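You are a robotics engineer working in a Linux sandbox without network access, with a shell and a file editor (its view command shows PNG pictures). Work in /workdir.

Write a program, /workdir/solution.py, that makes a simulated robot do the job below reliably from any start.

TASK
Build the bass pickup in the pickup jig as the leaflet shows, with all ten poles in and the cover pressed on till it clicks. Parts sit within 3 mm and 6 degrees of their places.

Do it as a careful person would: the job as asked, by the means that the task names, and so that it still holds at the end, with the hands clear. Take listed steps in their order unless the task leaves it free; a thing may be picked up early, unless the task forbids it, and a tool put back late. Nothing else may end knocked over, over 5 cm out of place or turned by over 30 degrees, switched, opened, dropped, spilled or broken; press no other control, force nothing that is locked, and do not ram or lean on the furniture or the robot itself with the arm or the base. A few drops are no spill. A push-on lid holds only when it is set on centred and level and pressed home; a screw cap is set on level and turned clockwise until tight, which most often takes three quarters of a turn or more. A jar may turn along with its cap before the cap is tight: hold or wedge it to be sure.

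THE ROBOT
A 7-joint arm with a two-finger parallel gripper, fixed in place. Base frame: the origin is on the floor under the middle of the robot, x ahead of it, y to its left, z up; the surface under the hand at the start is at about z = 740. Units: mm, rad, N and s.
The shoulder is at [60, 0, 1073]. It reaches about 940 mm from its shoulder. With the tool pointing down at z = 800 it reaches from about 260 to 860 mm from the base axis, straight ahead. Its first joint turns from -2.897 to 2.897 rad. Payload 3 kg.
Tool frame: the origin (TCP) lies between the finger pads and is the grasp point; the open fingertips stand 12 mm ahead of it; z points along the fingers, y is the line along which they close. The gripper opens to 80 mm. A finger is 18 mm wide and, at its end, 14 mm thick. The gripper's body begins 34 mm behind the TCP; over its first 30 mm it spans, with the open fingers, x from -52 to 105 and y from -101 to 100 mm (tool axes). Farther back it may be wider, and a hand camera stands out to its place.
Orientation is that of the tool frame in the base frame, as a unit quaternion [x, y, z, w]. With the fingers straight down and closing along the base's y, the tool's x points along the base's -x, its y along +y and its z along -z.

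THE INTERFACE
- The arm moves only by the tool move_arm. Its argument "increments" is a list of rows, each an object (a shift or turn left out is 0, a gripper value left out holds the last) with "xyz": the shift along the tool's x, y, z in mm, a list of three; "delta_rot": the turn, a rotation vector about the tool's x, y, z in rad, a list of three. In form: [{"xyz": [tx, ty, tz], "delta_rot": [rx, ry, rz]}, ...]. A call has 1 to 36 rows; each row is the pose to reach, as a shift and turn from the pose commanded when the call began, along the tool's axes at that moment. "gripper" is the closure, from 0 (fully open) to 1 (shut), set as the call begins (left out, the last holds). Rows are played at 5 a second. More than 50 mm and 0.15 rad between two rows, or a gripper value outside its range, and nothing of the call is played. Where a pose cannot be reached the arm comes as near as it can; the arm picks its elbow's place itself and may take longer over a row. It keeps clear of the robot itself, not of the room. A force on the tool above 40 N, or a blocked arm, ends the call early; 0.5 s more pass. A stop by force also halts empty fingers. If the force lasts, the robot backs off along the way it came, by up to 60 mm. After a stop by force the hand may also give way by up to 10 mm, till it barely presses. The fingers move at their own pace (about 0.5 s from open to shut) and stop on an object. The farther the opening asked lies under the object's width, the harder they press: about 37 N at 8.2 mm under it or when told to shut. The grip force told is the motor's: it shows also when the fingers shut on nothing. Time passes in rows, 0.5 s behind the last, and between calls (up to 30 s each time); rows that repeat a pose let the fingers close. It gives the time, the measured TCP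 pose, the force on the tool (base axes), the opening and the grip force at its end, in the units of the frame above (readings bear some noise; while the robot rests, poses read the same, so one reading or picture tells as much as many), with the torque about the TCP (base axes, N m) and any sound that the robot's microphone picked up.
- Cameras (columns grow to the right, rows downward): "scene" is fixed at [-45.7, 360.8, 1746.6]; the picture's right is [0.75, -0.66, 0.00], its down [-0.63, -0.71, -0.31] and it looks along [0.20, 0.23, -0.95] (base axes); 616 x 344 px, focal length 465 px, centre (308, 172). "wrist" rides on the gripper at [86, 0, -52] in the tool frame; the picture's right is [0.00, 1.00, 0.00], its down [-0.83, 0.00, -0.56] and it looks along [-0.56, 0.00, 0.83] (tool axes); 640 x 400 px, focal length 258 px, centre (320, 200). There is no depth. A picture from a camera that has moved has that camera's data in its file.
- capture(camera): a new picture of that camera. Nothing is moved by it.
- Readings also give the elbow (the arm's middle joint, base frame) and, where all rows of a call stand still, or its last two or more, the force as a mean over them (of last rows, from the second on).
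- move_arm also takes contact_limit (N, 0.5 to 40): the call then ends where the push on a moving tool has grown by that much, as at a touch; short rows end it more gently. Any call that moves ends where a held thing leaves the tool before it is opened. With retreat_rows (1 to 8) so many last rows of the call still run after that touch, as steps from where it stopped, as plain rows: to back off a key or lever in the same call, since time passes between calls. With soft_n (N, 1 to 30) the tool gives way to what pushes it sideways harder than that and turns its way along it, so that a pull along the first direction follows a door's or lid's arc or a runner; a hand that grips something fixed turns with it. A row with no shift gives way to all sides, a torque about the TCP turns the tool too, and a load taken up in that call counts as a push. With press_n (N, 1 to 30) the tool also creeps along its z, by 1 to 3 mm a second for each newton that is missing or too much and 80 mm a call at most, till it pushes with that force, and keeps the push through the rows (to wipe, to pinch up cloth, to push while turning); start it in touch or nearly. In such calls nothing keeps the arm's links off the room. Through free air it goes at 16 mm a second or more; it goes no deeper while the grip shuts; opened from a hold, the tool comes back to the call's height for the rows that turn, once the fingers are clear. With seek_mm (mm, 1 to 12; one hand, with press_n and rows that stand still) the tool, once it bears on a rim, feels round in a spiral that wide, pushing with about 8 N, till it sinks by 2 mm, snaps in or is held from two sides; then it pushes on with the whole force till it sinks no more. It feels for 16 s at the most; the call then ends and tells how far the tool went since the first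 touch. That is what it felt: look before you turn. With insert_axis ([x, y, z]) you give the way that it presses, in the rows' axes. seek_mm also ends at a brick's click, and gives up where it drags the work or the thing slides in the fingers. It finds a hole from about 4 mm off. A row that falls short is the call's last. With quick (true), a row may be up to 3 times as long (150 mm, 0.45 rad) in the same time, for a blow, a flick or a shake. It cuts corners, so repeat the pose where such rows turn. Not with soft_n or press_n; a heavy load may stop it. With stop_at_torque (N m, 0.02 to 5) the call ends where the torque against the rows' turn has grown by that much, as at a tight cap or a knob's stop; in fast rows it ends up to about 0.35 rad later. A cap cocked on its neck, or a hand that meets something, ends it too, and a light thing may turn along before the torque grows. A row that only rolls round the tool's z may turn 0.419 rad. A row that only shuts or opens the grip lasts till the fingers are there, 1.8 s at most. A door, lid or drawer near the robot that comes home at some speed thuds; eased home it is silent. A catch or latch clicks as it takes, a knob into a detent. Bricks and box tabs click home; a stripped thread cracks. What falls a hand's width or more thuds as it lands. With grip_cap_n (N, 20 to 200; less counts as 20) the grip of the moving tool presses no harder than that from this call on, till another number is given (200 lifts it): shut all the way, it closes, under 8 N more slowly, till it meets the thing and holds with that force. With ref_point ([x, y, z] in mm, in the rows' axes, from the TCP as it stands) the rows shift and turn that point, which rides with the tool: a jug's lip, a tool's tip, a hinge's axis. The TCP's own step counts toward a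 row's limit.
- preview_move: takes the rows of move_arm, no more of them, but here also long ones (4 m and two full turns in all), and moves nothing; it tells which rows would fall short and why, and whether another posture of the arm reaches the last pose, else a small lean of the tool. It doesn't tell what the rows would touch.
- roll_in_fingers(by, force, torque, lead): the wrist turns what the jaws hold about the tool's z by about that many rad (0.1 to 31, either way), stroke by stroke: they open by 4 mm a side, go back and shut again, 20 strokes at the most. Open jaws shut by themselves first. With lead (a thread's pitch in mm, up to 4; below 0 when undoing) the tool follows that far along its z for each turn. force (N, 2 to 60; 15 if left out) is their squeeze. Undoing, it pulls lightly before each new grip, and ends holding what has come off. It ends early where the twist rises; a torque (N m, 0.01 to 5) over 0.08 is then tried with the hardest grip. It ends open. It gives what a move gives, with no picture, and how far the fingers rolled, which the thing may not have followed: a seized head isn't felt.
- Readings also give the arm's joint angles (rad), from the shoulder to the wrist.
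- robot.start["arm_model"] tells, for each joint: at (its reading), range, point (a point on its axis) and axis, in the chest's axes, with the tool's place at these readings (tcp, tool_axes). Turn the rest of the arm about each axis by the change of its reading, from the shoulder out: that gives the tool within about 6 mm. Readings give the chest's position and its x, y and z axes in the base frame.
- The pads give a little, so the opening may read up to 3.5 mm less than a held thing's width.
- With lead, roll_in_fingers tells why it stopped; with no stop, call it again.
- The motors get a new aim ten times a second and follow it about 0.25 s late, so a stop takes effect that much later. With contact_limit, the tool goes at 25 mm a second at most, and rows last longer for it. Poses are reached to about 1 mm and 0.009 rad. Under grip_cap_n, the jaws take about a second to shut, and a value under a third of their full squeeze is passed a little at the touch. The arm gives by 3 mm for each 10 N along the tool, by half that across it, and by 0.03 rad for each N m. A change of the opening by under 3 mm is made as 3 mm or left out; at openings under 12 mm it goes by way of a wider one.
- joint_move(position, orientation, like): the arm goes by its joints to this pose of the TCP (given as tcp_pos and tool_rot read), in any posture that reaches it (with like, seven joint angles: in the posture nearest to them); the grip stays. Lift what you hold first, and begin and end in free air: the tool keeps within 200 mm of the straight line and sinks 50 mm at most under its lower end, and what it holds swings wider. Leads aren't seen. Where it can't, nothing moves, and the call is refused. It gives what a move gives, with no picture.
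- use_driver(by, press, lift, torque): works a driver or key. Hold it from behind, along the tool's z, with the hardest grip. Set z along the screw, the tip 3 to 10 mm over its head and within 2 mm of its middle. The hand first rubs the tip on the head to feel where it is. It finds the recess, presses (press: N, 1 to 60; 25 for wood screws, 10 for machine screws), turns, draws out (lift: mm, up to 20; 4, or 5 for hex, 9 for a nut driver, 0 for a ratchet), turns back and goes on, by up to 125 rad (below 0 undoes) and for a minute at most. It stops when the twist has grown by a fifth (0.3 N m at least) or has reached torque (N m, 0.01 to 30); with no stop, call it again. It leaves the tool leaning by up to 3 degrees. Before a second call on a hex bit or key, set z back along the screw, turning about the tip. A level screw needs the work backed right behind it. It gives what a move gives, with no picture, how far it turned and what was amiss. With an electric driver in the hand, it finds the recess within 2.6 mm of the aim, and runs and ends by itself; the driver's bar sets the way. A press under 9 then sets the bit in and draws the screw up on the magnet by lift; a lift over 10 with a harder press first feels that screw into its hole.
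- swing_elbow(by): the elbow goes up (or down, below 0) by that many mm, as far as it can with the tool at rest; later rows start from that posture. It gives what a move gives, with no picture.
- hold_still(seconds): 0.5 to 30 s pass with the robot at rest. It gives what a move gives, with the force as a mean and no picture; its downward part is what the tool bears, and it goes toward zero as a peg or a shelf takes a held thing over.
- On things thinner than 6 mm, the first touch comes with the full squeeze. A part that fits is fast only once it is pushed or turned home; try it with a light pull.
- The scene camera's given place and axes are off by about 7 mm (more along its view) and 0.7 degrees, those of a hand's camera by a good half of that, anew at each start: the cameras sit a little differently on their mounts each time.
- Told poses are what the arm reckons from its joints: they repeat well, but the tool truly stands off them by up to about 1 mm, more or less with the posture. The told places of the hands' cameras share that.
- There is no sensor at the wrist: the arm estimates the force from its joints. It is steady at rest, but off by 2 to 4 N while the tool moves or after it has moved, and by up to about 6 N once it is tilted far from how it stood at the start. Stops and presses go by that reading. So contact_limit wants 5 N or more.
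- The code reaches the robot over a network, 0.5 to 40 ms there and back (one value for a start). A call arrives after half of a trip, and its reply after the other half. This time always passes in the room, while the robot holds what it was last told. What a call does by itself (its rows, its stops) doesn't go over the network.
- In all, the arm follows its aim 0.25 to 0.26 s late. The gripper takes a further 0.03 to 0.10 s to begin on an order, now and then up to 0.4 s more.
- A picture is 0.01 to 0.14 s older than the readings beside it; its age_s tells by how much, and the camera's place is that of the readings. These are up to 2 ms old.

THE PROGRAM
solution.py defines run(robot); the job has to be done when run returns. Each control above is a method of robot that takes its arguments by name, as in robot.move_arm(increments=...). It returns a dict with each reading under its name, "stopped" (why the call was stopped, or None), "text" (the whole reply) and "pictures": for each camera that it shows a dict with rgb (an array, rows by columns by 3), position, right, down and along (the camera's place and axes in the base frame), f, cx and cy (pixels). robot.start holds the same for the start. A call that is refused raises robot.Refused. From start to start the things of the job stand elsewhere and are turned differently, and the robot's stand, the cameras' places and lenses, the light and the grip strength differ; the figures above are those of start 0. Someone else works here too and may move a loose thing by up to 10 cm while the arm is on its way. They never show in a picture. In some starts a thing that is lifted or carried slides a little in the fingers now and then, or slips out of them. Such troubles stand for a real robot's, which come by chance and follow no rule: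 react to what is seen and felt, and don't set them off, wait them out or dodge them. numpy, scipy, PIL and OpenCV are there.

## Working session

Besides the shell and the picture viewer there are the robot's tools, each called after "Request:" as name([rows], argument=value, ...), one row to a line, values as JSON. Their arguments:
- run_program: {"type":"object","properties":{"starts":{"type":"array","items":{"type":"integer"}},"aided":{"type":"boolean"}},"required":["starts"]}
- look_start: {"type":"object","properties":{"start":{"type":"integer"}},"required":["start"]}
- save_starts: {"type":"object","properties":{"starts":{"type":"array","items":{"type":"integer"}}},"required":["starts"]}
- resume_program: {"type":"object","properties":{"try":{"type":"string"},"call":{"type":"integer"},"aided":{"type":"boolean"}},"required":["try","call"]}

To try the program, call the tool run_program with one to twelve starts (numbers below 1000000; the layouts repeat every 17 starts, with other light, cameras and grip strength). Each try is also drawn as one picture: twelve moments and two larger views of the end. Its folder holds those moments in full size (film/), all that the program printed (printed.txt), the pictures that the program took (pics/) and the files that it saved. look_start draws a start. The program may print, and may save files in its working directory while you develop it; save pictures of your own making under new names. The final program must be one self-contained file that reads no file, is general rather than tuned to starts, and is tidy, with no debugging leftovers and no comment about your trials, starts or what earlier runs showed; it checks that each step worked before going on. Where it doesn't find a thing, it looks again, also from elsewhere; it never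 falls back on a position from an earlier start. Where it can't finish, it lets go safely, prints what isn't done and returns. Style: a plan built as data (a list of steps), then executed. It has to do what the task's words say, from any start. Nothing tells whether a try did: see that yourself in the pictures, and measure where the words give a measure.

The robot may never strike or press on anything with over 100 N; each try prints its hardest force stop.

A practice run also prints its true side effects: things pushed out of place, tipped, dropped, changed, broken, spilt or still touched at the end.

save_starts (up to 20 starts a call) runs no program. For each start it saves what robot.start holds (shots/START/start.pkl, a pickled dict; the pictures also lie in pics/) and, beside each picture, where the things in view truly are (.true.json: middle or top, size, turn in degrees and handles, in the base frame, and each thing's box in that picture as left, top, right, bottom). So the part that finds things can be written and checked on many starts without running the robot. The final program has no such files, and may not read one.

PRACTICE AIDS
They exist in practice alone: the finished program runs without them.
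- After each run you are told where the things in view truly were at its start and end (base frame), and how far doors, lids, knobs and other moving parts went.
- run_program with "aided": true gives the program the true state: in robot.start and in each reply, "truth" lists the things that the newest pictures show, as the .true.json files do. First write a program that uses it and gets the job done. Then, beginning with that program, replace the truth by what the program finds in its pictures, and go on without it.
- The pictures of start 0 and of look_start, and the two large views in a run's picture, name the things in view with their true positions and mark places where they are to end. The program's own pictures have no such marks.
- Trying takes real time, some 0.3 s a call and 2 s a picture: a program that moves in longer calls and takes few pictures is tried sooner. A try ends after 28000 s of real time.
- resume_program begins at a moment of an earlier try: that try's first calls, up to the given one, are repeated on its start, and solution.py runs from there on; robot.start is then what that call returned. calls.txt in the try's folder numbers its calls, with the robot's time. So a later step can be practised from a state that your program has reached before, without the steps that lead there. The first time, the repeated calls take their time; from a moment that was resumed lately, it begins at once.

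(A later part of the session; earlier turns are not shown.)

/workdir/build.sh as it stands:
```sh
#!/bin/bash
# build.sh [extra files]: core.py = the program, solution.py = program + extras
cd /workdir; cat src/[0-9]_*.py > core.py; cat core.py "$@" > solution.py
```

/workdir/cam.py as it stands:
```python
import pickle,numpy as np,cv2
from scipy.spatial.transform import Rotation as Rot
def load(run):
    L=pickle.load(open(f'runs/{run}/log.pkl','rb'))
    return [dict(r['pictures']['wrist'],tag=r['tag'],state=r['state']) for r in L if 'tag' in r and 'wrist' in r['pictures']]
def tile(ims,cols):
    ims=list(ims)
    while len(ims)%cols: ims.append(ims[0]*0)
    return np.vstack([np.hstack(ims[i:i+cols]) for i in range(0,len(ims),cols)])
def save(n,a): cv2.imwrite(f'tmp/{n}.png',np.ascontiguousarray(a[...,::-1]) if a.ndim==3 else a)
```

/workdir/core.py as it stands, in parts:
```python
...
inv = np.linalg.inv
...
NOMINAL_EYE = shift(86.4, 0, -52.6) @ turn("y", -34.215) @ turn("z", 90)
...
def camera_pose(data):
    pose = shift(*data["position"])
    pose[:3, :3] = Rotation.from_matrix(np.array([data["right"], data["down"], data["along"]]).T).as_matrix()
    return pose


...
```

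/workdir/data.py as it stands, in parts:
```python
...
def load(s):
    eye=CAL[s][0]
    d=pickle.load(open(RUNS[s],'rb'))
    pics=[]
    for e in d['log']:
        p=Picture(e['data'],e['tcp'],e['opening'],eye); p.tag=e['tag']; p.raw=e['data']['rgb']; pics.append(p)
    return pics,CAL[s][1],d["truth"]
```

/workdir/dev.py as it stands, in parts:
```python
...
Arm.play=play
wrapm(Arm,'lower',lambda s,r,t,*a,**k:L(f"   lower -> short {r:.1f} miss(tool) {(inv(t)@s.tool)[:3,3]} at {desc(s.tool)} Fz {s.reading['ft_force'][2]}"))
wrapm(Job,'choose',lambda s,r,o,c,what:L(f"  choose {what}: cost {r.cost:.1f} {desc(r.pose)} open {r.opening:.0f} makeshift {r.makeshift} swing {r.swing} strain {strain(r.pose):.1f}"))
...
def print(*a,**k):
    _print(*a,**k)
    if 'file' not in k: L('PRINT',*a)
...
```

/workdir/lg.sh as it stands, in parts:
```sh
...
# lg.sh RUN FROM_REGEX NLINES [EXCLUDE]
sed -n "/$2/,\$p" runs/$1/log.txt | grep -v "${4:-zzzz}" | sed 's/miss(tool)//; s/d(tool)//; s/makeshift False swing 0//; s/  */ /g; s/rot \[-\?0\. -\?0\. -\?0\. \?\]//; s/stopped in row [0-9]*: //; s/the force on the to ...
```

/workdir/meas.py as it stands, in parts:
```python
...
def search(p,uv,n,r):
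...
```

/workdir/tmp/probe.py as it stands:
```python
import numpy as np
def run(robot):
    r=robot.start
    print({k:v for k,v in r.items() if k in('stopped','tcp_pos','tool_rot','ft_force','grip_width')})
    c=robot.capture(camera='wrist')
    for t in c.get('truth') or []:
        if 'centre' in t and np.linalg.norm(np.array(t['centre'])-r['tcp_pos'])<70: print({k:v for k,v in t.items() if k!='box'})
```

View /workdir/tmp/a.png

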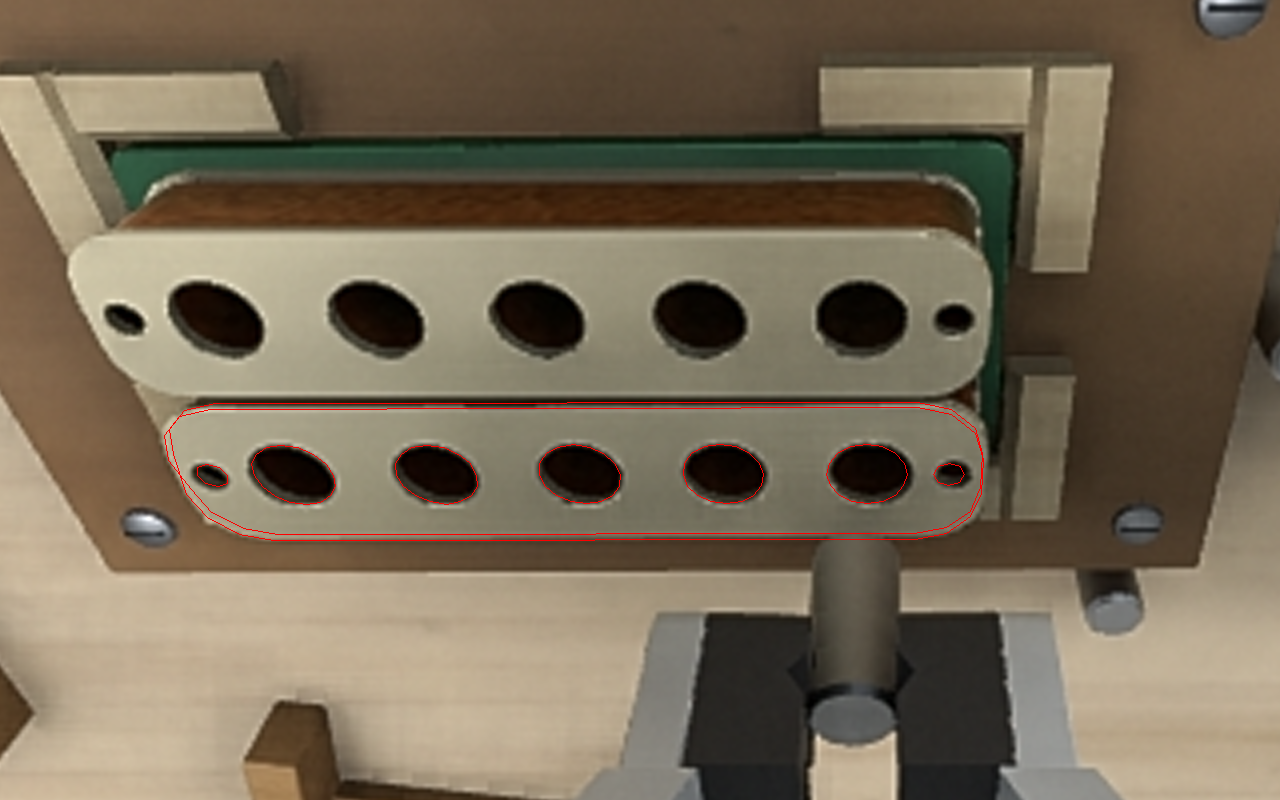

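```bash
cd /workdir && cat > t30.py <<'E'
import pickle, json, cv2, numpy as np, glob
from core import *
np.set_printoptions(precision=2,suppress=True)
S=pickle.load(open('runs/060_start196/shots.pkl','rb'))
for n in (31,32,33,34):
    s=S[n]; T=camera_pose(s['data'])@inv(NOMINAL_EYE)
    print(n,T[:3,3],s['tcp'],T[:3,:3].T@(np.array(s['tcp'])-T[:3,3]), s['data'].get('age_s'))
print((inv(NOMINAL_EYE)@S[33]['eye']).round(4))
run='058_start196'
calls=[int(l.split()[0]) for l in open(f'runs/{run}/calls.txt') if 'capture' in l]
m=dict(zip(calls,sorted(glob.glob(f'runs/{run}/pics/*.png'))[2:]))
print(calls[:20])
E
python3 t30.py; sed -n 1,40p runs/058_start196/calls.txt | tr '\n' ';'; sed -n 60,93p src/4_bench.py;  cp tmp/probe.py solution.py
```

```text
31 [ 14.96 531.93 809.93] [14.7, 532.8, 809.8] [-0.87  0.26  0.13] 0.073
32 [ 14.75 533.05 765.05] [14.6, 533.8, 765.0] [-0.75  0.15  0.05] 0.079
33 [ 65.11 616.19 812.92] [65.0, 616.5, 812.8] [-0.31  0.11  0.11] 0.074
34 [ 64.09 616.22 825.08] [64.0, 616.8, 825.0] [-0.58  0.08  0.08] 0.1
[[ 1.    0.   -0.    2.69]
 [-0.    1.   -0.01  0.54]
 [ 0.    0.01  1.    0.38]
 [ 0.    0.    0.    1.  ]]
[9, 12, 14, 16, 18, 20, 22, 24, 27, 30, 33, 36, 39, 42, 45, 48, 51, 62, 65, 69]
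1 0.0 s preview_move;2 0.9 s joint_move;3 2.9 s joint_move;4 4.9 s joint_move;5 7.2 s joint_move;6 9.4 s joint_move;7 12.5 s joint_move;8 15.6 s joint_move;9 15.6 s capture;10 18.0 s preview_move;11 20.9 s move_arm;12 20.9 s capture;13 26.1 s move_arm;14 26.1 s capture;15 30.4 s move_arm;16 30.4 s capture;17 33.2 s move_arm;18 33.2 s capture;19 37.9 s move_arm;20 37.9 s capture;21 40.4 s move_arm;22 40.5 s capture;23 44.2 s move_arm;24 44.2 s capture;25 45.6 s preview_move;26 52.1 s move_arm;27 52.2 s capture;28 52.2 s preview_move;29 54.7 s move_arm;30 54.7 s capture;31 54.7 s preview_move;32 57.2 s move_arm;33 57.2 s capture;34 57.3 s preview_move;35 59.8 s move_arm;36 59.8 s capture;37 59.8 s preview_move;38 62.5 s move_arm;39 62.5 s capture;40 62.5 s preview_move;                spot = grid.at(column, row) @ pose
                found.append((float(score[row, column]), spot if lying(spot) else shift(*spot[:3, 3])))
    best = []
    for score, pose in sorted(found, key=lambda spot: -spot[0]):
        if all(gap(pose, other) > 8.5 for _, other in best):
            best.append((score, pose))
    return best


def calibrate(pictures, jig):
    """The camera's true pose on the hand and the jig's pose, from pictures of the jig from several sides.

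    At first each picture is shifted by itself to where it shows the jig; then all have to agree.
    """
    def sight(index, picture):
        def place(x):
            tool = picture.tool @ shift(*x[12 + 3 * index:15 + 3 * index])
            return inv(tool @ nudge(x[:6]) @ NOMINAL_EYE) @ jig @ nudge(x[6:12])
        return picture, JIG.outlines, picture.open_view(picture.fingers), place

    def offset(picture):
        (_, seen), = match(JIG, [picture], Grid(jig, 130, 95, 2))
        return picture.tool[:3, :3].T @ (jig - seen)[:3, 3]

    sights = [sight(*item) for item in enumerate(pictures)]
    change = np.concatenate([np.zeros(12), *map(offset, pictures)])
    for slack, radii in ((10, (16, 12, 10, 6, 4)), (0.1, (6, 4, 3, 2, 2))):
        spread = [5, 5, 8, 0.6, 0.6, 0.6, 10, 10, 10, 0, 0, 3] + [slack] * 3 * len(pictures)
        change, quality = fit(sights, spread, radii, change)
    if min(share for share, _ in quality) < 0.55:
        raise Trouble("the pictures of the jig don't agree")
    return nudge(change[:6]) @ NOMINAL_EYE, jig @ nudge(change[6:12])
```

Request:
resume_program(try="058_start196", call=120, aided=true)

```text
start 196: the program ran to its end; ended at 207 s after 1 calls; force stops 0; side effects: bp pole is still touched; picture: runs/062_start196/film.png
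truly, at the start (base frame, mm): green baseplate middle [151.0, 750.0, 758.0], turned -11.0 degrees; wound bass coil middle [-41.0, 543.0, 747.0], turned 84.0 degrees; wound bass coil middle [-206.0, 624.0, 747.0], turned -58.0 degrees; pole piece middle [388.0, 614.0, 750.0], turned -89.0 degrees; pole piece middle [9.0, 611.0, 750.0], turned -53.0 degrees; pole piece middle [28.0, 661.0, 750.0], turned -127.0 degrees; pole piece middle [191.0, 502.0, 750.0], turned -146.0 degrees; pole piece middle [371.0, 524.0, 750.0], turned 147.0 degrees; pole piece middle [16.0, 534.0, 750.0], turned -82.0 degrees; pole piece middle [210.0, 549.0, 750.0], turned 45.0 degrees; black bass cover middle [93.0, 444.0, 749.0], turned 4.0 degrees
truly, at the end (base frame, mm): green baseplate middle [100.0, 605.0, 760.0], turned 0.0 degrees; wound bass coil middle [100.0, 617.0, 766.0], turned 0.0 degrees; wound bass coil middle [101.0, 594.0, 766.0], turned 0.0 degrees; pole piece middle [9.0, 611.0, 750.0], turned -53.0 degrees; pole piece middle [28.0, 661.0, 750.0], turned -127.0 degrees; pole piece middle [223.0, 600.0, 750.0], turned 163.0 degrees; pole piece middle [304.0, 745.0, 750.0], turned -19.0 degrees; pole piece middle [66.0, 617.0, 798.0], turned -81.0 degrees; black bass cover middle [93.0, 444.0, 749.0], turned 4.0 degrees; baseplate rest middle [151.0, 750.0, 747.0], turned -11.0 degrees; drilled pole block middle [280.0, 630.0, 749.0], turned 0.0 degrees; bass pickup leaflet middle [102.0, 907.0, 873.0], turned 0.0 degrees; control pot middle [442.0, 626.0, 757.0], turned -35.0 degrees; control pot middle [504.0, 692.0, 757.0], turned 60.0 degrees; control pot middle [507.0, 560.0, 757.0], turned 20.0 degrees
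{'stopped': None, 'tcp_pos': [65.5, 616.9, 812.8], 'tool_rot': [0.708, -0.706, 0.001, 0.001], 'ft_force': [0.8, 0.1, -1.4], 'grip_width': 8.1}
{'name': 'green baseplate', 'centre': [100.0, 605.0, 760.0], 'size': [104.0, 50.0, 8.0], 'yaw': 0.0, 'tilt': 0, 'foot_top_z': [756.0, 764.0]}
{'name': 'wound bass coil', 'centre': [100.0, 617.0, 766.0], 'size': [98.0, 22.0, 15.0], 'yaw': 0.0, 'tilt': 0, 'foot_top_z': [759.0, 774.0]}
{'name': 'wound bass coil', 'centre': [101.0, 594.0, 766.0], 'size': [98.0, 22.0, 15.0], 'yaw': 0.0, 'tilt': 0, 'foot_top_z': [759.0, 774.0]}
{'name': 'pole piece', 'centre': [66.0, 617.0, 798.0], 'size': [10.0, 10.0, 20.0], 'yaw': -81.0, 'tilt': 0, 'foot_top_z': [788.0, 808.0]}
```

```bash
cd /workdir && cat > solution.py <<'E'
import numpy as np, pickle, time
def run(robot):
    r=robot.start; out=[]
    print(r['clock'],r['tcp_pos'],r['tool_rot'])
    for i in range(4):
        c=robot.capture(camera='wrist'); d=c['pictures']['wrist']; out.append(c)
        print({k:v for k,v in c.items() if k not in('pictures','truth')},{k:v for k,v in d.items() if k in('position','right','along','age_s')})
        time.sleep(0.3)
    h=robot.hold_still(seconds=0.5); print(h['tcp_pos'],h['tool_rot'])
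    pickle.dump((r['tcp_pos'],out),open('p.pkl','wb'))
E
```

```text
(no output)
```

Request:
resume_program(try="058_start196", call=120)

```text
start 196: the program ran to its end; ended at 210 s after 5 calls; force stops 0; side effects: bp pole is still touched; picture: runs/063_start196/film.png
truly, at the start (base frame, mm): green baseplate middle [151.0, 750.0, 758.0], turned -11.0 degrees; wound bass coil middle [-41.0, 543.0, 747.0], turned 84.0 degrees; wound bass coil middle [-206.0, 624.0, 747.0], turned -58.0 degrees; pole piece middle [388.0, 614.0, 750.0], turned -89.0 degrees; pole piece middle [9.0, 611.0, 750.0], turned -53.0 degrees; pole piece middle [28.0, 661.0, 750.0], turned -127.0 degrees; pole piece middle [191.0, 502.0, 750.0], turned -146.0 degrees; pole piece middle [371.0, 524.0, 750.0], turned 147.0 degrees; pole piece middle [16.0, 534.0, 750.0], turned -82.0 degrees; pole piece middle [210.0, 549.0, 750.0], turned 45.0 degrees; black bass cover middle [93.0, 444.0, 749.0], turned 4.0 degrees
truly, at the end (base frame, mm): green baseplate middle [100.0, 605.0, 760.0], turned 0.0 degrees; wound bass coil middle [100.0, 617.0, 766.0], turned 0.0 degrees; wound bass coil middle [101.0, 594.0, 766.0], turned 0.0 degrees; pole piece middle [9.0, 611.0, 750.0], turned -53.0 degrees; pole piece middle [28.0, 661.0, 750.0], turned -127.0 degrees; pole piece middle [223.0, 600.0, 750.0], turned 163.0 degrees; pole piece middle [304.0, 745.0, 750.0], turned -19.0 degrees; pole piece middle [66.0, 617.0, 798.0], turned -81.0 degrees; black bass cover middle [93.0, 444.0, 749.0], turned 4.0 degrees; baseplate rest middle [151.0, 750.0, 747.0], turned -11.0 degrees; drilled pole block middle [280.0, 630.0, 749.0], turned 0.0 degrees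; bass pickup leaflet middle [102.0, 907.0, 873.0], turned 0.0 degrees; control pot middle [442.0, 626.0, 757.0], turned -35.0 degrees; control pot middle [504.0, 692.0, 757.0], turned 60.0 degrees; control pot middle [507.0, 560.0, 757.0], turned 20.0 degrees
207.4 [65.5, 616.9, 812.8] [0.708, -0.706, 0.001, 0.001]
{'stopped': None, 'text': 'taken', 'taken': ''} {'position': array([ 65.7, 530.1, 865.7]), 'right': array([-1.0e+00, -2.6e-03, -2.0e-04]), 'along': array([-0.0012,  0.56  , -0.8285]), 'age_s': 0.073}
{'stopped': None, 'text': 'taken', 'taken': ''} {'position': array([ 65.7, 530.1, 865.6]), 'right': array([-1.0e+00, -2.6e-03, -2.0e-04]), 'along': array([-0.0012,  0.56  , -0.8285]), 'age_s': 0.08}
{'stopped': None, 'text': 'taken', 'taken': ''} {'position': array([ 65.7, 530.1, 865.6]), 'right': array([-1.0e+00, -2.6e-03, -2.0e-04]), 'along': array([-0.0012,  0.56  , -0.8285]), 'age_s': 0.101}
{'stopped': None, 'text': 'taken', 'taken': ''} {'position': array([ 65.7, 530. , 865.5]), 'right': array([-1.0e+00, -2.5e-03, -2.0e-04]), 'along': array([-0.0012,  0.56  , -0.8285]), 'age_s': 0.088}
[65.6, 616.9, 812.6] [0.708, -0.706, 0.001, 0.001]
```

```bash
cd /workdir && ./build.sh && cat > t31.py <<'E'
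import re,glob,os,numpy as np,collections
seqs=[];miss=[]
for f in sorted(glob.glob('runs/0[3-6]*/log.txt')):
    lines=open(f).read().split('\n'); step=''; cur=None
    for l in lines:
        if 'STEP' in l: step=l; cur=None
        if 'lined up' in l and 'pole' in step: cur=[]; seqs.append((f,l[:8],cur))
        elif 'choose' in l: cur=None
        elif 'lower -> short' in l and cur is not None:
            m=re.search(r'short (\S+) miss\(tool\) \[(.*?)\]',l); cur.append((float(m[1]),[float(x) for x in m[2].split()]))
print(len(seqs),collections.Counter(len(c) for _,_,c in seqs))
for f,t,c in seqs:
    if len(c)>1: print(f,t,[(s,m[:2]) for s,m in c])
M=np.array([c[0][1] for _,_,c in seqs if c]); print(M.std(0),np.abs(M).max(0),np.percentile(np.hypot(M[:,0],M[:,1]),[50,90,99]))
E
python3 t31.py | cut -c1-260
python3 - <<'E'
# plain runs: lengths of move sequences after a capture inside pole steps are not logged; count long probe series instead
import glob
for f in sorted(glob.glob('/workdir/runs/0[45]*/calls.txt')):
    k=[l.split()[3] for l in open(f)]; run=0; out=[]
    for i,x in enumerate(k):
        if x=='move_arm': run+=1
        else:
            if run>=7 and i<len(k)-12: out.append((i,run))
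            run=0
    if out: print(f.split('/')[3],out)
E
```

```text
542 Counter({1: 506, 2: 26, 3: 6, 5: 2, 13: 2})
runs/042_start549/log.txt [ 211.1] [(11.7, [-1.0, 0.41]), (0.0, [0.5, -0.41])]
runs/043_start111/log.txt [ 349.8] [(6.1, [-1.06, 0.5]), (0.0, [-0.13, 0.03])]
runs/043_start114/log.txt [ 231.0] [(9.6, [-0.05, -0.9]), (0.0, [0.25, 0.48])]
runs/043_start114/log.txt [ 302.9] [(8.9, [-1.57, 0.75]), (0.0, [-0.0, -0.4])]
runs/043_start117/log.txt [ 208.3] [(9.1, [0.23, -0.36]), (0.0, [0.19, 0.52])]
runs/043_start122/log.txt [ 269.4] [(9.2, [0.29, -0.63]), (0.0, [-0.21, 0.37])]
runs/044_start118/log.txt [ 361.1] [(10.7, [0.43, 0.47]), (10.8, [-0.37, 0.57]), (0.0, [0.22, -0.72])]
runs/044_start118/log.txt [ 468.9] [(9.9, [-0.81, 0.65]), (0.0, [-0.64, -0.17])]
runs/044_start125/log.txt [ 231.8] [(7.2, [-0.82, -0.09]), (0.0, [-0.15, -0.44])]
runs/044_start126/log.txt [ 162.2] [(10.8, [-1.0, -0.0]), (0.0, [0.9, -0.22])]
runs/044_start127/log.txt [ 243.9] [(9.7, [-0.02, -0.07]), (0.0, [-0.03, 0.63])]
runs/044_start129/log.txt [ 335.2] [(9.2, [-0.78, -0.55]), (10.3, [-0.16, -0.39]), (0.0, [0.17, 0.3])]
runs/044_start130/log.txt [ 189.0] [(10.4, [-1.1, 0.73]), (0.0, [-0.3, 0.12])]
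runs/044_start130/log.txt [ 215.8] [(8.3, [-0.24, -0.12]), (0.0, [-0.49, 0.3])]
runs/044_start132/log.txt [ 301.1] [(8.9, [-1.72, -0.67]), (9.9, [-1.65, 0.14]), (0.0, [0.61, 0.4])]
runs/044_start133/log.txt [ 441.1] [(9.7, [0.42, -0.71]), (0.0, [0.16, 0.38])]
runs/047_start146/log.txt [ 408.9] [(8.0, [-3.5, -0.81]), (0.0, [-0.11, 0.4])]
runs/047_start149/log.txt [ 210.2] [(9.7, [0.13, 0.47]), (0.0, [-0.15, -0.31])]
runs/047_start149/log.txt [ 255.5] [(9.4, [-0.4, 0.65]), (9.1, [-0.42, 0.34]), (0.0, [0.23, -0.02])]
runs/047_start150/log.txt [ 187.8] [(8.4, [0.07, 0.35]), (9.8, [0.01, -0.1]), (0.0, [-0.04, -0.12])]
runs/047_start152/log.txt [ 280.7] [(8.5, [-0.75, 0.31]), (0.0, [0.47, 0.76])]
runs/047_start152/log.txt [ 327.4] [(9.4, [-0.15, -0.64]), (0.0, [0.49, 0.73])]
runs/047_start154/log.txt [ 399.7] [(8.9, [-0.38, 0.66]), (0.0, [-0.03, -0.38])]
runs/047_start154/log.txt [ 466.8] [(11.2, [-0.79, 0.28]), (11.1, [-0.28, 0.36]), (11.2, [-0.6, 0.24]), (11.0, [0.32, 0.19]), (0.0, [0.03, -0.49])]
runs/047_start155/log.txt [ 233.5] [(10.4, [0.16, -0.14]), (0.0, [-0.32, 0.12])]
runs/047_start155/log.txt [ 310.4] [(9.4, [-1.56, -0.55]), (0.0, [-0.17, -0.08])]
runs/049_start156/log.txt [ 224.0] [(9.8, [-0.74, -0.0]), (9.2, [-0.14, -0.11]), (9.1, [-0.14, -0.2]), (9.1, [0.26, 0.39]), (0.0, [-0.04, -0.2])]
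runs/054_start172/log.txt [ 257.7] [(9.6, [-0.33, 0.56]), (10.1, [0.17, 0.49]), (0.0, [0.03, -0.42])]
runs/054_start173/log.txt [ 378.3] [(9.3, [-0.29, -0.03]), (9.2, [-0.39, -0.51]), (9.0, [0.01, -0.09]), (8.7, [-0.05, 0.0]), (8.7, [-0.55, -0.55]), (8.4, [0.03, 0.27]), (7.4, [0.05, -0.47]), (8.1, [-0.11, -0.03]), (7.7, [-0.28, -0.43]), (8.2, [0.17, 0.2]), (7.
runs/054_start174/log.txt [ 326.1] [(9.0, [-0.32, 0.23]), (0.0, [0.39, -0.41])]
runs/054_start176/log.txt [ 318.3] [(6.0, [-3.69, -0.43]), (6.5, [-2.17, -0.04]), (5.9, [-2.24, -0.41]), (5.8, [-2.54, 0.27]), (6.1, [-1.9, 0.42]), (5.9, [-2.58, 0.18]), (5.2, [-1.94, -0.49]), (5.9, [-2.09, -0.21]), (5.4, [-2.22, -0.11]), (6.0, [-2.55, 0.16]),
runs/054_start177/log.txt [ 169.6] [(10.0, [-0.58, 0.46]), (0.0, [0.66, -0.19])]
runs/054_start177/log.txt [ 315.1] [(9.5, [-0.41, -0.52]), (0.0, [0.29, 0.4])]
runs/054_start178/log.txt [ 168.0] [(9.5, [-1.02, 0.17]), (0.0, [0.68, -0.15])]
runs/054_start179/log.txt [ 209.9] [(9.1, [0.2, -0.6]), (0.0, [-0.1, 0.2])]
runs/060_start196/log.txt [ 266.7] [(8.8, [0.42, -0.19]), (0.0, [-0.08, 0.01])]
[0.42401088 0.34236978 2.34797126] [ 3.69  0.95 11.7 ] [0.42573213 0.7590121  1.28929175]
041_start100 [(97, 8), (380, 10)]
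041_start101 [(78, 8), (264, 10)]
041_start102 [(78, 10), (164, 21), (281, 8)]
041_start103 [(84, 10), (247, 7), (272, 10)]
041_start104 [(117, 8), (282, 9)]
041_start105 [(61, 10), (101, 10)]
041_start106 [(80, 10)]
041_start107 [(78, 10), (144, 8)]
041_start108 [(78, 10), (101, 10)]
041_start109 [(273, 10)]
041_start110 [(159, 9), (177, 7), (253, 7)]
041_start111 [(93, 10), (114, 8), (218, 7), (264, 10)]
042_start101 [(80, 10), (264, 10)]
042_start111 [(90, 10), (256, 10)]
042_start549 [(88, 10)]
044_start118 [(221, 7), (292, 7)]
044_start129 [(221, 7)]
044_start130 [(121, 8)]
044_start132 [(193, 7)]
045_start139 [(145, 15)]
047_start149 [(167, 7)]
047_start150 [(127, 7)]
047_start154 [(322, 13)]
049_start156 [(149, 11)]
054_start172 [(175, 7)]
054_start173 [(269, 27)]
054_start176 [(228, 27)]
054_start179 [(267, 7)]
055_start184 [(168, 7)]
058_start196 [(140, 19), (225, 7)]
058_start198 [(135, 7)]
```

```bash
cd /workdir && for s in "173 378.3" "176 318.3"; do set -- $s; echo "== $1"; n=$(grep -n "^\[ *$2\].*lined up" runs/054_start$1/log.txt | cut -d: -f1); sed -n "$((n-14)),$((n+42))p" runs/054_start$1/log.txt | grep -v "any\|<genexpr>" | sed 's/miss(tool)//; s/d(tool)//; s/makeshift False swing 0//; s/  */ /g' | cut -c1-150 | head -42; done; cat ov.py
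```

```text
== 173
[ 356.6] follow_slide grip [-0.25 0. 14.55] 
[ 356.6] look_at_holes pic69 share 0.91 [-0.79 0.02 -0. ] rot [0. 0. 0.6] at [605.4 -49.8 740.1]
[ 356.6] lined up [593.8 -32.3 783.7] yaw-51 p0.0 r0.0 drop 3.5 grip [-0.25 0. 14.55]
[ 359.8] lower -> short 0.0 [-0.2 0.21 0.1 ] at [594.1 -32.3 788.6] yaw-51 p0.2 r0.1 Fz 0.0
[ 362.4] STEP put in pole 8 [-0.3 0.4 0.2 2.3 -0.2 0.5 1. ]
[ 362.4] choose take the pole: cost 0.5 [ 795.4 -245.8 764.9] yaw0 p0.0 r0.0 open 20 strain 0.2
[ 366.1] look_again pic71 share 0.95 [-1.23 0.75 -0. ] at [ 796.6 -245. 750.1] tilt 0
[ 370.2] lower -> short 0.0 [ 0.02 -0.28 0.55] at [ 796.6 -245.3 764.4] yaw-0 p-0.1 r0.0 Fz 0.8
[ 372.5] grip: [ 796.5 -245.3 765.2] yaw-0 p-0.1 r0.0 w8.2 F[-0.8 0.5 0.1] []
[ 372.5] sight_in_hand pic72 share 0.82 [-0.05 -0.02 -0.4 ] rot [-0.1 -0.2 0. ] at [ 796.7 -245.4 750.5]
[ 373.8] choose fit the pole: cost 0.9 [594.1 -50.1 784.2] yaw51 p0.0 r0.0 open 15 strain 0.0
[ 378.3] sight_in_hand pic73 share 0.87 [-0.02 -0.08 0.04] rot [-0.2 -0.2 0. ] at [594.5 -49.8 798.4]
[ 378.3] follow_slide grip [-0.15 0. 15.05] 
[ 378.3] look_at_holes pic73 share 0.99 [ 0.22 -0.33 0. ] rot [0. 0. 0.3] at [605. -49.6 740.1]
[ 378.3] lined up [593.7 -49.8 784.2] yaw50 p0.0 r0.0 drop 3.0 grip [-0.15 0. 15.05]
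[ 381.1] lower -> short 9.3 [-0.29 -0.03 -9.3 ] at [593.9 -49.6 798. ] yaw51 p-0.0 r-0.1 Fz -0.8
[ 384.5] lower -> short 9.2 [-0.39 -0.51 -9.2 ] at [593.7 -50.6 797.9] yaw51 p-0.0 r-0.1 Fz -2.3
[ 387.6] lower -> short 9.0 [ 0.01 -0.09 -9. ] at [594.4 -49.1 797.7] yaw51 p-0.0 r-0.1 Fz 0.9
[ 390.8] lower -> short 8.7 [-0.05 0. -8.7 ] at [594.5 -50.4 797.4] yaw51 p-0.0 r-0.1 Fz -3.0
[ 394.3] lower -> short 8.7 [-0.55 -0.55 -8.7 ] at [593.7 -49.1 797.4] yaw51 p-0.0 r-0.1 Fz -0.5
[ 397.6] lower -> short 8.4 [ 0.03 0.27 -8.4 ] at [592.2 -51.2 797.1] yaw51 p-0.0 r-0.1 Fz 0.6
[ 401.2] lower -> short 7.4 [ 0.05 -0.47 -7.4 ] at [595.3 -48.6 796.1] yaw50 p0.2 r0.2 Fz 1.2
[ 404.8] lower -> short 8.1 [-0.11 -0.03 -8.1 ] at [593.8 -51.3 796.8] yaw50 p0.2 r0.2 Fz -0.1
[ 408.1] lower -> short 7.7 [-0.28 -0.43 -7.7 ] at [594.2 -48.3 796.4] yaw50 p0.2 r0.2 Fz -0.1
[ 411.4] lower -> short 8.2 [ 0.17 0.2 -8.2 ] at [591.9 -50.1 796.9] yaw50 p0.2 r0.2 Fz -0.1
[ 415.0] lower -> short 7.5 [-0.48 0.7 -7.5 ] at [595. -48.7 796.2] yaw51 p-0.1 r-0.2 Fz 0.1
[ 418.6] lower -> short 8.0 [ 0.64 -0.29 -8. ] at [591.6 -52.8 796.7] yaw51 p-0.1 r-0.2 Fz -0.7
[ 422.2] lower -> short 6.5 [-0.45 -0.4 -6.5 ] at [596.2 -47.4 795.2] yaw51 p0.2 r0.2 Fz 0.9
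[ 423.1] PRINT put in pole 8: the pole doesn't go into its hole
[ 424.6] choose put the pole down: cost 1.7 [604.6 150.7 764.9] yaw156 p0.1 r0.0 open 20 strain 0.0
[ 432.6] lower -> short 0.0 [-0.02 0.25 0.6 ] at [604.5 150.5 762.8] yaw156 p-0.0 r0.0 Fz 0.4
[ 445.4] look_at_holes pic74 share 0.92 [-0.63 -0.88 -0.29] rot [0. 0. 0.1] at [605.6 -50.1 740.1]
[ 445.4] poles xxxxxxx...
[ 466.8] survey [('pole ', 925, -186, 766), ('cover', 431, -20, 740), ('pole', 656, -348, 750), ('pole', 733, -233, 750), ('poleL', 598, 152, 745)]
[ 466.8] choose take the pole: cost 0.0 [ 655.6 -348.1 764.9] yaw6 p0.0 r0.0 open 20 strain 0.0
[ 490.1] look_again pic84 share 0.89 [-0.93 -0.02 -0. ] at [ 656.6 -348. 750.1] tilt 0
[ 494.3] lower -> short 0.0 [ 0.16 -0.06 -0.75] at [ 656.4 -348.1 765.7] yaw6 p-0.1 r0.1 Fz 1.0
[ 496.4] grip: [ 656.4 -348.2 765.7] yaw6 p-0.1 r0.1 w8.2 F[-0.6 0.6 1. ] []
[ 496.4] sight_in_hand pic85 share 0.82 [-0.04 -0.01 -0.37] rot [-0. -0.3 -0. ] at [ 656.6 -348.2 750.5]
[ 497.7] choose fit the pole: cost 1.0 [594.2 -50.2 784.7] yaw16 p0.0 r0.0 open 15 strain 0.0
[ 501.9] sight_in_hand pic86 share 0.88 [-0.02 0.01 -0. ] rot [-0. -0.2 0. ] at [594.4 -49.9 798.5]
[ 501.9] follow_slide grip [-0.2 0. 15.55] 
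== 176
[ 306.3] look_again pic58 share 0.85 [-1.26 -1.08 0.56] at [815.7 369.4 750.2] tilt 0
[ 310.5] lower -> short 0.0 [-0.26 0.41 -0.13] at [811.6 366.9 764.2] yaw36 p23.9 r-0.0 Fz 0.4
[ 312.4] grip: [811.7 366.9 764.3] yaw36 p23.9 r-0.0 w8.2 F[0.8 1.1 0.4] []
[ 312.4] sight_in_hand pic59 share 0.15 [0.21 0. 0.48] rot [-0. 0. 0.] at [815.5 369.7 749.7]
[ 312.4] sight_in_hand pic59 share 0.15 [-0.6 0. -1.33] rot [ 0. -0. 0.] at [815.5 369.7 749.7]
[ 312.4] sight_in_hand pic59 share 0.00 [0. 0. 0.] rot [ 0. -0. -0.] at [815.5 369.7 746.2]
[ 312.4] sight_in_hand pic59 share 0.13 [0.44 0.01 0.98] rot [-0. -0.1 -0. ] at [815.5 369.7 743.2]
[ 313.8] choose fit the pole: cost 0.9 [524.5 381.3 783.3] yaw72 p24.0 r0.0 open 15 strain 0.0
[ 318.3] sight_in_hand pic60 share 0.54 [ 0.15 -0.05 0.37] rot [-0. 0. 0.] at [525.3 386.2 797.6]
[ 318.3] sight_in_hand pic60 share 0.59 [-0.63 -0.05 -1.37] rot [-0. -0. 0.] at [525.3 386.2 797.5]
[ 318.3] sight_in_hand pic60 share 0.35 [-0.25 -0.04 -0.53] rot [ 0. 0. -0.] at [525.3 386.2 794.5]
[ 318.3] sight_in_hand pic60 share 0.45 [ 0.01 -0.05 0.05] rot [0. 0. 0.] at [525.3 386.2 791.9]
[ 318.3] follow_slide grip [ 1.37 0. 14.77] 
[ 318.3] look_at_holes pic60 share 0.63 [ 0.41 0.61 -0.18] rot [0. 0. 0.1] at [533.2 392.8 740.2]
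[ 318.3] lined up [523.8 380.4 783.3] yaw71 p24.0 r0.0 drop 6.5 grip [ 1.37 0. 14.77]
[ 321.4] lower -> short 6.0 [-3.69 -0.43 -4.93] at [524.6 381.5 797.3] yaw71 p24.3 r0.1 Fz 0.2
[ 324.6] lower -> short 6.5 [-2.17 -0.04 -6.16] at [523.3 378.9 797.8] yaw71 p23.8 r-0.0 Fz 1.5
[ 327.9] lower -> short 5.9 [-2.24 -0.41 -5.47] at [524.4 381. 797.2] yaw71 p23.8 r-0.0 Fz 1.9
[ 331.4] lower -> short 5.8 [-2.54 0.27 -5.23] at [524.5 380.3 797.1] yaw71 p24.0 r-0.2 Fz 2.7
[ 334.7] lower -> short 6.1 [-1.9 0.42 -5.84] at [522.2 380.2 797.4] yaw71 p24.0 r-0.2 Fz 1.7
[ 338.0] lower -> short 5.9 [-2.58 0.18 -5.32] at [523. 378.7 797.2] yaw71 p24.0 r-0.2 Fz 2.1
[ 341.4] lower -> short 5.2 [-1.94 -0.49 -4.84] at [524.8 381.9 796.5] yaw71 p24.0 r-0.2 Fz 3.7
[ 344.7] lower -> short 5.9 [-2.09 -0.21 -5.54] at [524.4 378.5 797.2] yaw71 p24.0 r-0.2 Fz 1.8
[ 348.1] lower -> short 5.4 [-2.22 -0.11 -4.93] at [523.3 381.8 796.7] yaw71 p24.0 r-0.2 Fz 1.9
[ 351.4] lower -> short 6.0 [-2.55 0.16 -5.44] at [522.3 379.7 797.3] yaw71 p24.0 r0.4 Fz 2.4
[ 354.7] lower -> short 5.3 [-1.94 -0.42 -4.95] at [525.4 380.8 796.6] yaw71 p24.0 r0.0 Fz 1.2
[ 358.1] lower -> short 6.3 [-2.41 0.77 -5.83] at [522. 377.6 797.6] yaw71 p24.0 r-0.0 Fz 2.3
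[ 361.5] lower -> short 0.0 [-0.35 0.12 -0.07] at [524.7 383.5 791.5] yaw71 p23.9 r-0.1 Fz 1.5
[ 364.4] STEP put in pole 9 [ 0.1 0.6 0.6 2.2 -0.2 0.1 -0.5]
[ 364.4] choose take the pole: cost 2.7 [459.1 379.9 765. ] yaw48 p0.0 r0.0 open 20 strain 0.0
[ 370.0] look_again pic62 share 0.94 [-0.9 -0.97 0. ] at [463.9 383.8 750.2] tilt 0
[ 374.2] lower -> short 0.0 [-0.27 -0.19 -0.76] at [460.7 380. 765.8] yaw48 p0.0 r0.1 Fz -0.8
[ 376.1] grip: [460.7 380.1 765.9] yaw48 p0.0 r0.1 w8.2 F[ 0.4 -0.4 -0.9] []
[ 376.1] sight_in_hand pic63 share 0.68 [-0.02 0.05 -0.67] rot [ 0.1 -0.1 -0. ] at [463.9 383.8 750.9]
[ 376.1] sight_in_hand pic63 share 0.29 [0.01 0.03 0.7 ] rot [0. 0. 0.] at [463.9 383.8 747.5]
[ 376.1] sight_in_hand pic63 share 0.28 [-0.01 -0. -0.42] rot [ 0. 0. -0.] at [463.9 383.8 746.7]
[ 376.1] sight_in_hand pic63 share 0.23 [ 0. 0.04 -0.41] rot [-0. 0.1 0. ] at [463.9 383.8 744.7]
[ 377.5] choose fit the pole: cost 0.7 [538. 367.7 784.9] yaw93 p0.0 r0.0 open 15 strain 0.0
[ 381.0] sight_in_hand pic64 share 0.68 [-0.03 -0.01 0.03] rot [ 0.1 -0.1 0. ] at [538.3 372.5 798.7]
[ 381.0] sight_in_hand pic64 share 0.68 [-0.07 -0.02 -1.7 ] rot [ 0.1 -0.1 -0. ] at [538.3 372.5 798.4]
[ 381.0] sight_in_hand pic64 share 0.32 [0.02 0.03 1.36] rot [ 0. -0. 0.] at [538.2 372.4 793.3]
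[ 381.0] sight_in_hand pic64 share 0.41 [-0.01 0.01 0.32] rot [ 0. -0. 0.] at [538.2 372.5 792.4]
"""ov.py RUN n[:zoom] ... : overlays of the last fits on pictures"""
import sys,pickle
from core import *
from cam import tile,save
def loadshots(run):
    S=pickle.load(open(f'runs/{run}/shots.pkl','rb')); P=[]
    for s in S:
        p=Picture(s['data'],s['tcp'],s['opening'],s['eye']); p.raw=s['data']['rgb']; p.fits=s['fits']; p.who=s['who']; p.truth=s['truth']; P.append(p)
    return P
def overlay(p,z=1,size=(640,400),lines=True):
    im=cv2.resize(p.raw,None,fx=z,fy=z,interpolation=cv2.INTER_CUBIC); best={}
    for f in p.fits:
        if f[0] not in best or f[3]>best[f[0]][3]+.02: best[f[0]]=f
    c=np.array([320,200])*z
    for k,(who,outs,pose,share) in enumerate(best.values()):
        allp=[]
        for pts,solid in outs:
            px=(p.project(apply(pose,pts))+.5)*z-.5; allp.append(px)
            q=(np.clip(px,-9000,9000)*16).round().astype(np.int32)
            if lines: cv2.polylines(im,[cv2.convexHull(q) if solid else q],True,[(255,0,0),(0,0,255),(0,200,0)][k%3],1,cv2.LINE_AA,4)
        if k==0: c=np.vstack(allp).mean(0)
    x0=int(np.clip(c[0]-size[0]/2,0,im.shape[1]-size[0])); y0=int(np.clip(c[1]-size[1]/2,0,im.shape[0]-size[1]))
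    return im[y0:y0+size[1],x0:x0+size[0]][::-1,::-1]
if __name__=='__main__':
    ims=[]
    for a in sys.argv[1:]:
        if '_' in a: P=loadshots(a); continue
        n,z=(a.rstrip('n').split(':')+['1'])[:2]; ims.append(overlay(P[int(n)],float(z),lines=not a.endswith('n')))
    save('a',tile(ims,min(3,len(ims)) if len(ims)!=4 else 2))
```

```bash
cd /workdir && awk '$1>325{printf "%s:%s:%s ", $1,$2,substr($4,1,1)}' runs/058_start196/calls.txt | fold -w 220; cat > tmp/pp.py <<'E'
import cv2, numpy as np, glob,sys
run=sys.argv[1]
calls=[int(l.split()[0]) for l in open(f'runs/{run}/calls.txt') if 'capture' in l]
m=dict(zip(calls,sorted(glob.glob(f'runs/{run}/pics/*.png'))[2:]))
want=[int(a) for a in sys.argv[2:]]
if len(want)==2: want=[c for c in calls if want[0]<=c<=want[1]][:20]
ims=[]
for n in want:
    im=cv2.resize(cv2.imread(m[n]),(640,400))[80:320,160:480].copy(); cv2.putText(im,str(n),(5,25),0,0.8,(0,0,255),2); ims.append(im)
while len(ims)%4: ims.append(ims[0]*0)
cv2.imwrite('tmp/a.png',np.vstack([np.hstack(ims[i:i+4]) for i in range(0,len(ims),4)]))
E
python3 tmp/pp.py 058_start196 340 425; sed -n 1,105p src/2_shapes.py
```

```text
326:532.1:m 327:532.1:c 328:534.3:p 329:538.2:m 330:538.2:c 331:542.4:m 332:544.5:m 333:544.5:c 334:545.8:m 335:546.3:p 336:549.1:m 337:549.1:c 338:552.2:m 339:553.5:m 340:555.0:m 341:555.0:c 342:556.8:m 343:558.3:m 344:
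565.1:m 345:565.1:c 346:567.6:m 347:567.6:c 348:567.9:p 349:571.0:m 350:571.0:c 351:571.1:p 352:573.6:m 353:573.6:c 354:573.6:p 355:576.1:m 356:576.1:c 357:576.2:p 358:578.7:m 359:578.7:c 360:578.7:p 361:581.4:m 362:581.
5:c 363:581.5:p 364:584.0:m 365:584.0:c 366:584.0:p 367:586.6:m 368:586.6:c 369:586.6:p 370:589.1:m 371:589.1:c 372:598.2:p 373:600.9:m 374:600.9:c 375:603.6:p 376:605.3:m 377:605.3:c 378:605.7:p 379:613.9:m 380:618.0:m 
381:620.1:m 382:621.4:m 383:621.9:p 384:627.2:m 385:630.0:m 386:631.7:m 387:633.4:m 388:633.6:p 389:636.9:m 390:636.9:c 391:641.0:m 392:643.0:m 393:643.0:c 394:644.3:m 395:644.8:p 396:647.3:m 397:647.3:c 398:650.5:m 399:
652.2:m 400:653.7:m 401:653.7:c 402:659.9:m 403:659.9:c 404:662.3:m 405:662.3:c 406:662.6:p 407:667.1:m 408:667.1:c 409:671.4:m 410:673.8:m 411:673.8:c 412:675.1:m 413:675.5:p 414:679.9:m 415:679.9:c 416:683.0:m 417:684.
3:m 418:685.9:m 419:685.9:c 420:686.1:p 421:689.0:m 422:689.1:c 423:693.2:m 424:695.3:m 425:695.3:c 426:696.7:m 427:696.7:p 428:699.5:m 429:699.5:c 430:703.5:m 431:710.7:m 432:712.0:m 433:713.5:m 434:718.4:m 435:718.4:c 
436:720.8:m 437:720.8:c 438:720.8:p 439:725.9:m 440:728.5:m 441:729.4:m 442:730.3:m 443:731.2:m 444:732.1:m 445:733.0:m 446:733.9:m 447:734.8:m 448:736.5:m 449:741.5:m 450:741.5:c 451:744.0:m 452:744.0:c 453:745.4:m # ---------------------------------------------------------------------------- the things

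# An outline is a closed line on a thing or, if solid, the silhouette of a convex body. Its
# contrast weighs red, green and blue such that the inside is higher; None takes any edge.
Outline = namedtuple("Outline", "points solid contrast")


@dataclass(eq=False)
class Shape:
    """The origin is the middle of the underside (a pole's: its centre), x runs along the length.

    The paint is what the thing looks like from above: its top first, then what is drawn over or
    around it, in colours relative to the bench.
    """
    name: str
    half: tuple
    height: float
    body: np.ndarray
    outlines: list
    paint: list


LIGHT, DARK = (0.58, 0.58, 0.58), (-0.58, -0.58, -0.58)
GREEN, GREY, COPPER = (-1.3, 0.9, -0.1), (-1.0, -0.1, 1.35), (1.1, -0.8, -0.6)
POLE_RADIUS, POLE_LENGTH = 4.75, 20.0
HOLES = [17.5 * i for i in range(-2, 3)]
ROW = 11.25
CORNERS = list(product((-1, 1), repeat=2))


def displacement(shape, a, b):
    """How far a shape's points move at the most from one pose to another."""
    return np.linalg.norm(apply(a, shape.body) - apply(b, shape.body), axis=1).max()


def make_jig():
    top = rectangle(85, 50, 16)
    screws = [circle(74 * i, 39 * j, 16.5, 3.7, 12) for i, j in CORNERS]
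    stop = np.array([(60.6, 33.6, 21), (29.8, 33.6, 21), (29.8, 27.6, 21), (29.8, 25.6, 19), (52.6, 25.6, 19),
                     (52.6, 7.8, 19), (54.6, 7.8, 21), (60.6, 7.8, 21)])
    stops = [stop * [i, j, 1] for i, j in CORNERS]
    bevel = np.array([0, 0, 0.5])
    outlines = [Outline(top - bevel, False, None)] + [Outline(line - bevel, False, LIGHT) for line in stops]
    paint = [(top, (0.62, 0.5, 0.42))] + [(line, (1, 1.03, 1)) for line in stops]
    paint += [(line, (0.75, 0.85, 1.05)) for line in screws]
    return Shape("jig", (85, 50), 16, prism(top, 0), outlines, paint)


def make_block():
    top = rectangle(85, 45, 18, 3)
    holes = [circle(32 * i, 24 * j, 18, 5.2) for i in range(-2, 3) for j in (-1, 1)]
    outlines = [Outline(top, False, None)] + [Outline(line, False, DARK) for line in holes]
    paint = [(top, (0.8, 0.65, 0.47))] + [(line, (0.3, 0.22, 0.18)) for line in holes]
    return Shape("pole block", (85, 45), 18, prism(top, 0), outlines, paint)


def make_plate():
    top = rectangle(51.8, 24.8, 3, 3)
    body = prism(top, 0)
    return Shape("baseplate", (52, 25), 3, body, [Outline(body, True, GREEN)], [(top, (0.27, 0.58, 0.46))])


def make_coil():
    top = rectangle(49, 10.85, 15, 8)
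    holes = [circle(x, 0, 14.6, 4.9) for x in HOLES] + [circle(x, 0, 14.6, 1.85, 8) for x in (-45, 45)]
    outlines = [Outline(line, False, DARK) for line in holes] + [Outline(prism(top, 14), True, LIGHT)]
    shadow = np.vstack([top, top[:1], rectangle(52, 14, 15, 10), rectangle(52, 14, 15, 10)[:1]])
    paint = [(top, (1.08, 1.16, 1.16)), (shadow, (0.8, 0.68, 0.6))] + [(line, (0.3, 0.2, 0.17)) for line in holes]
    return Shape("coil", (49, 11), 15, prism(top, 0), outlines, paint)


def make_fallen_coil():
    """A coil that lies on its side, the winding facing up."""
    on_side = shift(0, 7.5, 11) @ turn("x", 90)
    body = apply(on_side, make_coil().body)
    rim = rectangle(48, 10.3, 1.3, 8)[:8]
    winding = apply(on_side, np.vstack([rim, rim[::-1] + [0, 0, 12.4]]))
    paint = [(winding, (0.95, 0.65, 0.48))]
    return Shape("coil", (49, 7.5), 22, body, [Outline(winding, False, COPPER), Outline(body, True, None)], paint)


def make_cover():
    top = rectangle(51.8, 24.8, 17, 3)
    body = prism(top, 0)
    return Shape("cover", (52, 25), 17, body, [Outline(body, True, DARK)], [(top, (0.24, 0.27, 0.34))])


def make_pole():
    end = circle(0, 0, POLE_LENGTH / 2 - 0.6, POLE_RADIUS, 24)
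    body = prism(end, 0.3 - POLE_LENGTH / 2)
    outlines = [Outline(end, False, GREY), Outline(body, True, None)]
    return Shape("pole", (POLE_RADIUS, POLE_RADIUS), POLE_LENGTH, body, outlines, [])


def stub(excess):
    """The outlines of what shows of a pole in a coil, if it sticks out by that much too far."""
    top = POLE_LENGTH / 2 + excess
    return [Outline(prism(circle(0, 0, top - 0.5, POLE_RADIUS, 24), 5), True, None),
            Outline(circle(0, 0, top, POLE_RADIUS - 0.35, 24), False, None)]


def make_bar(name, half_x, half_y, height):
    return Shape(name, (half_x, half_y), height, prism(rectangle(half_x, half_y, height), 0), [], [])
```

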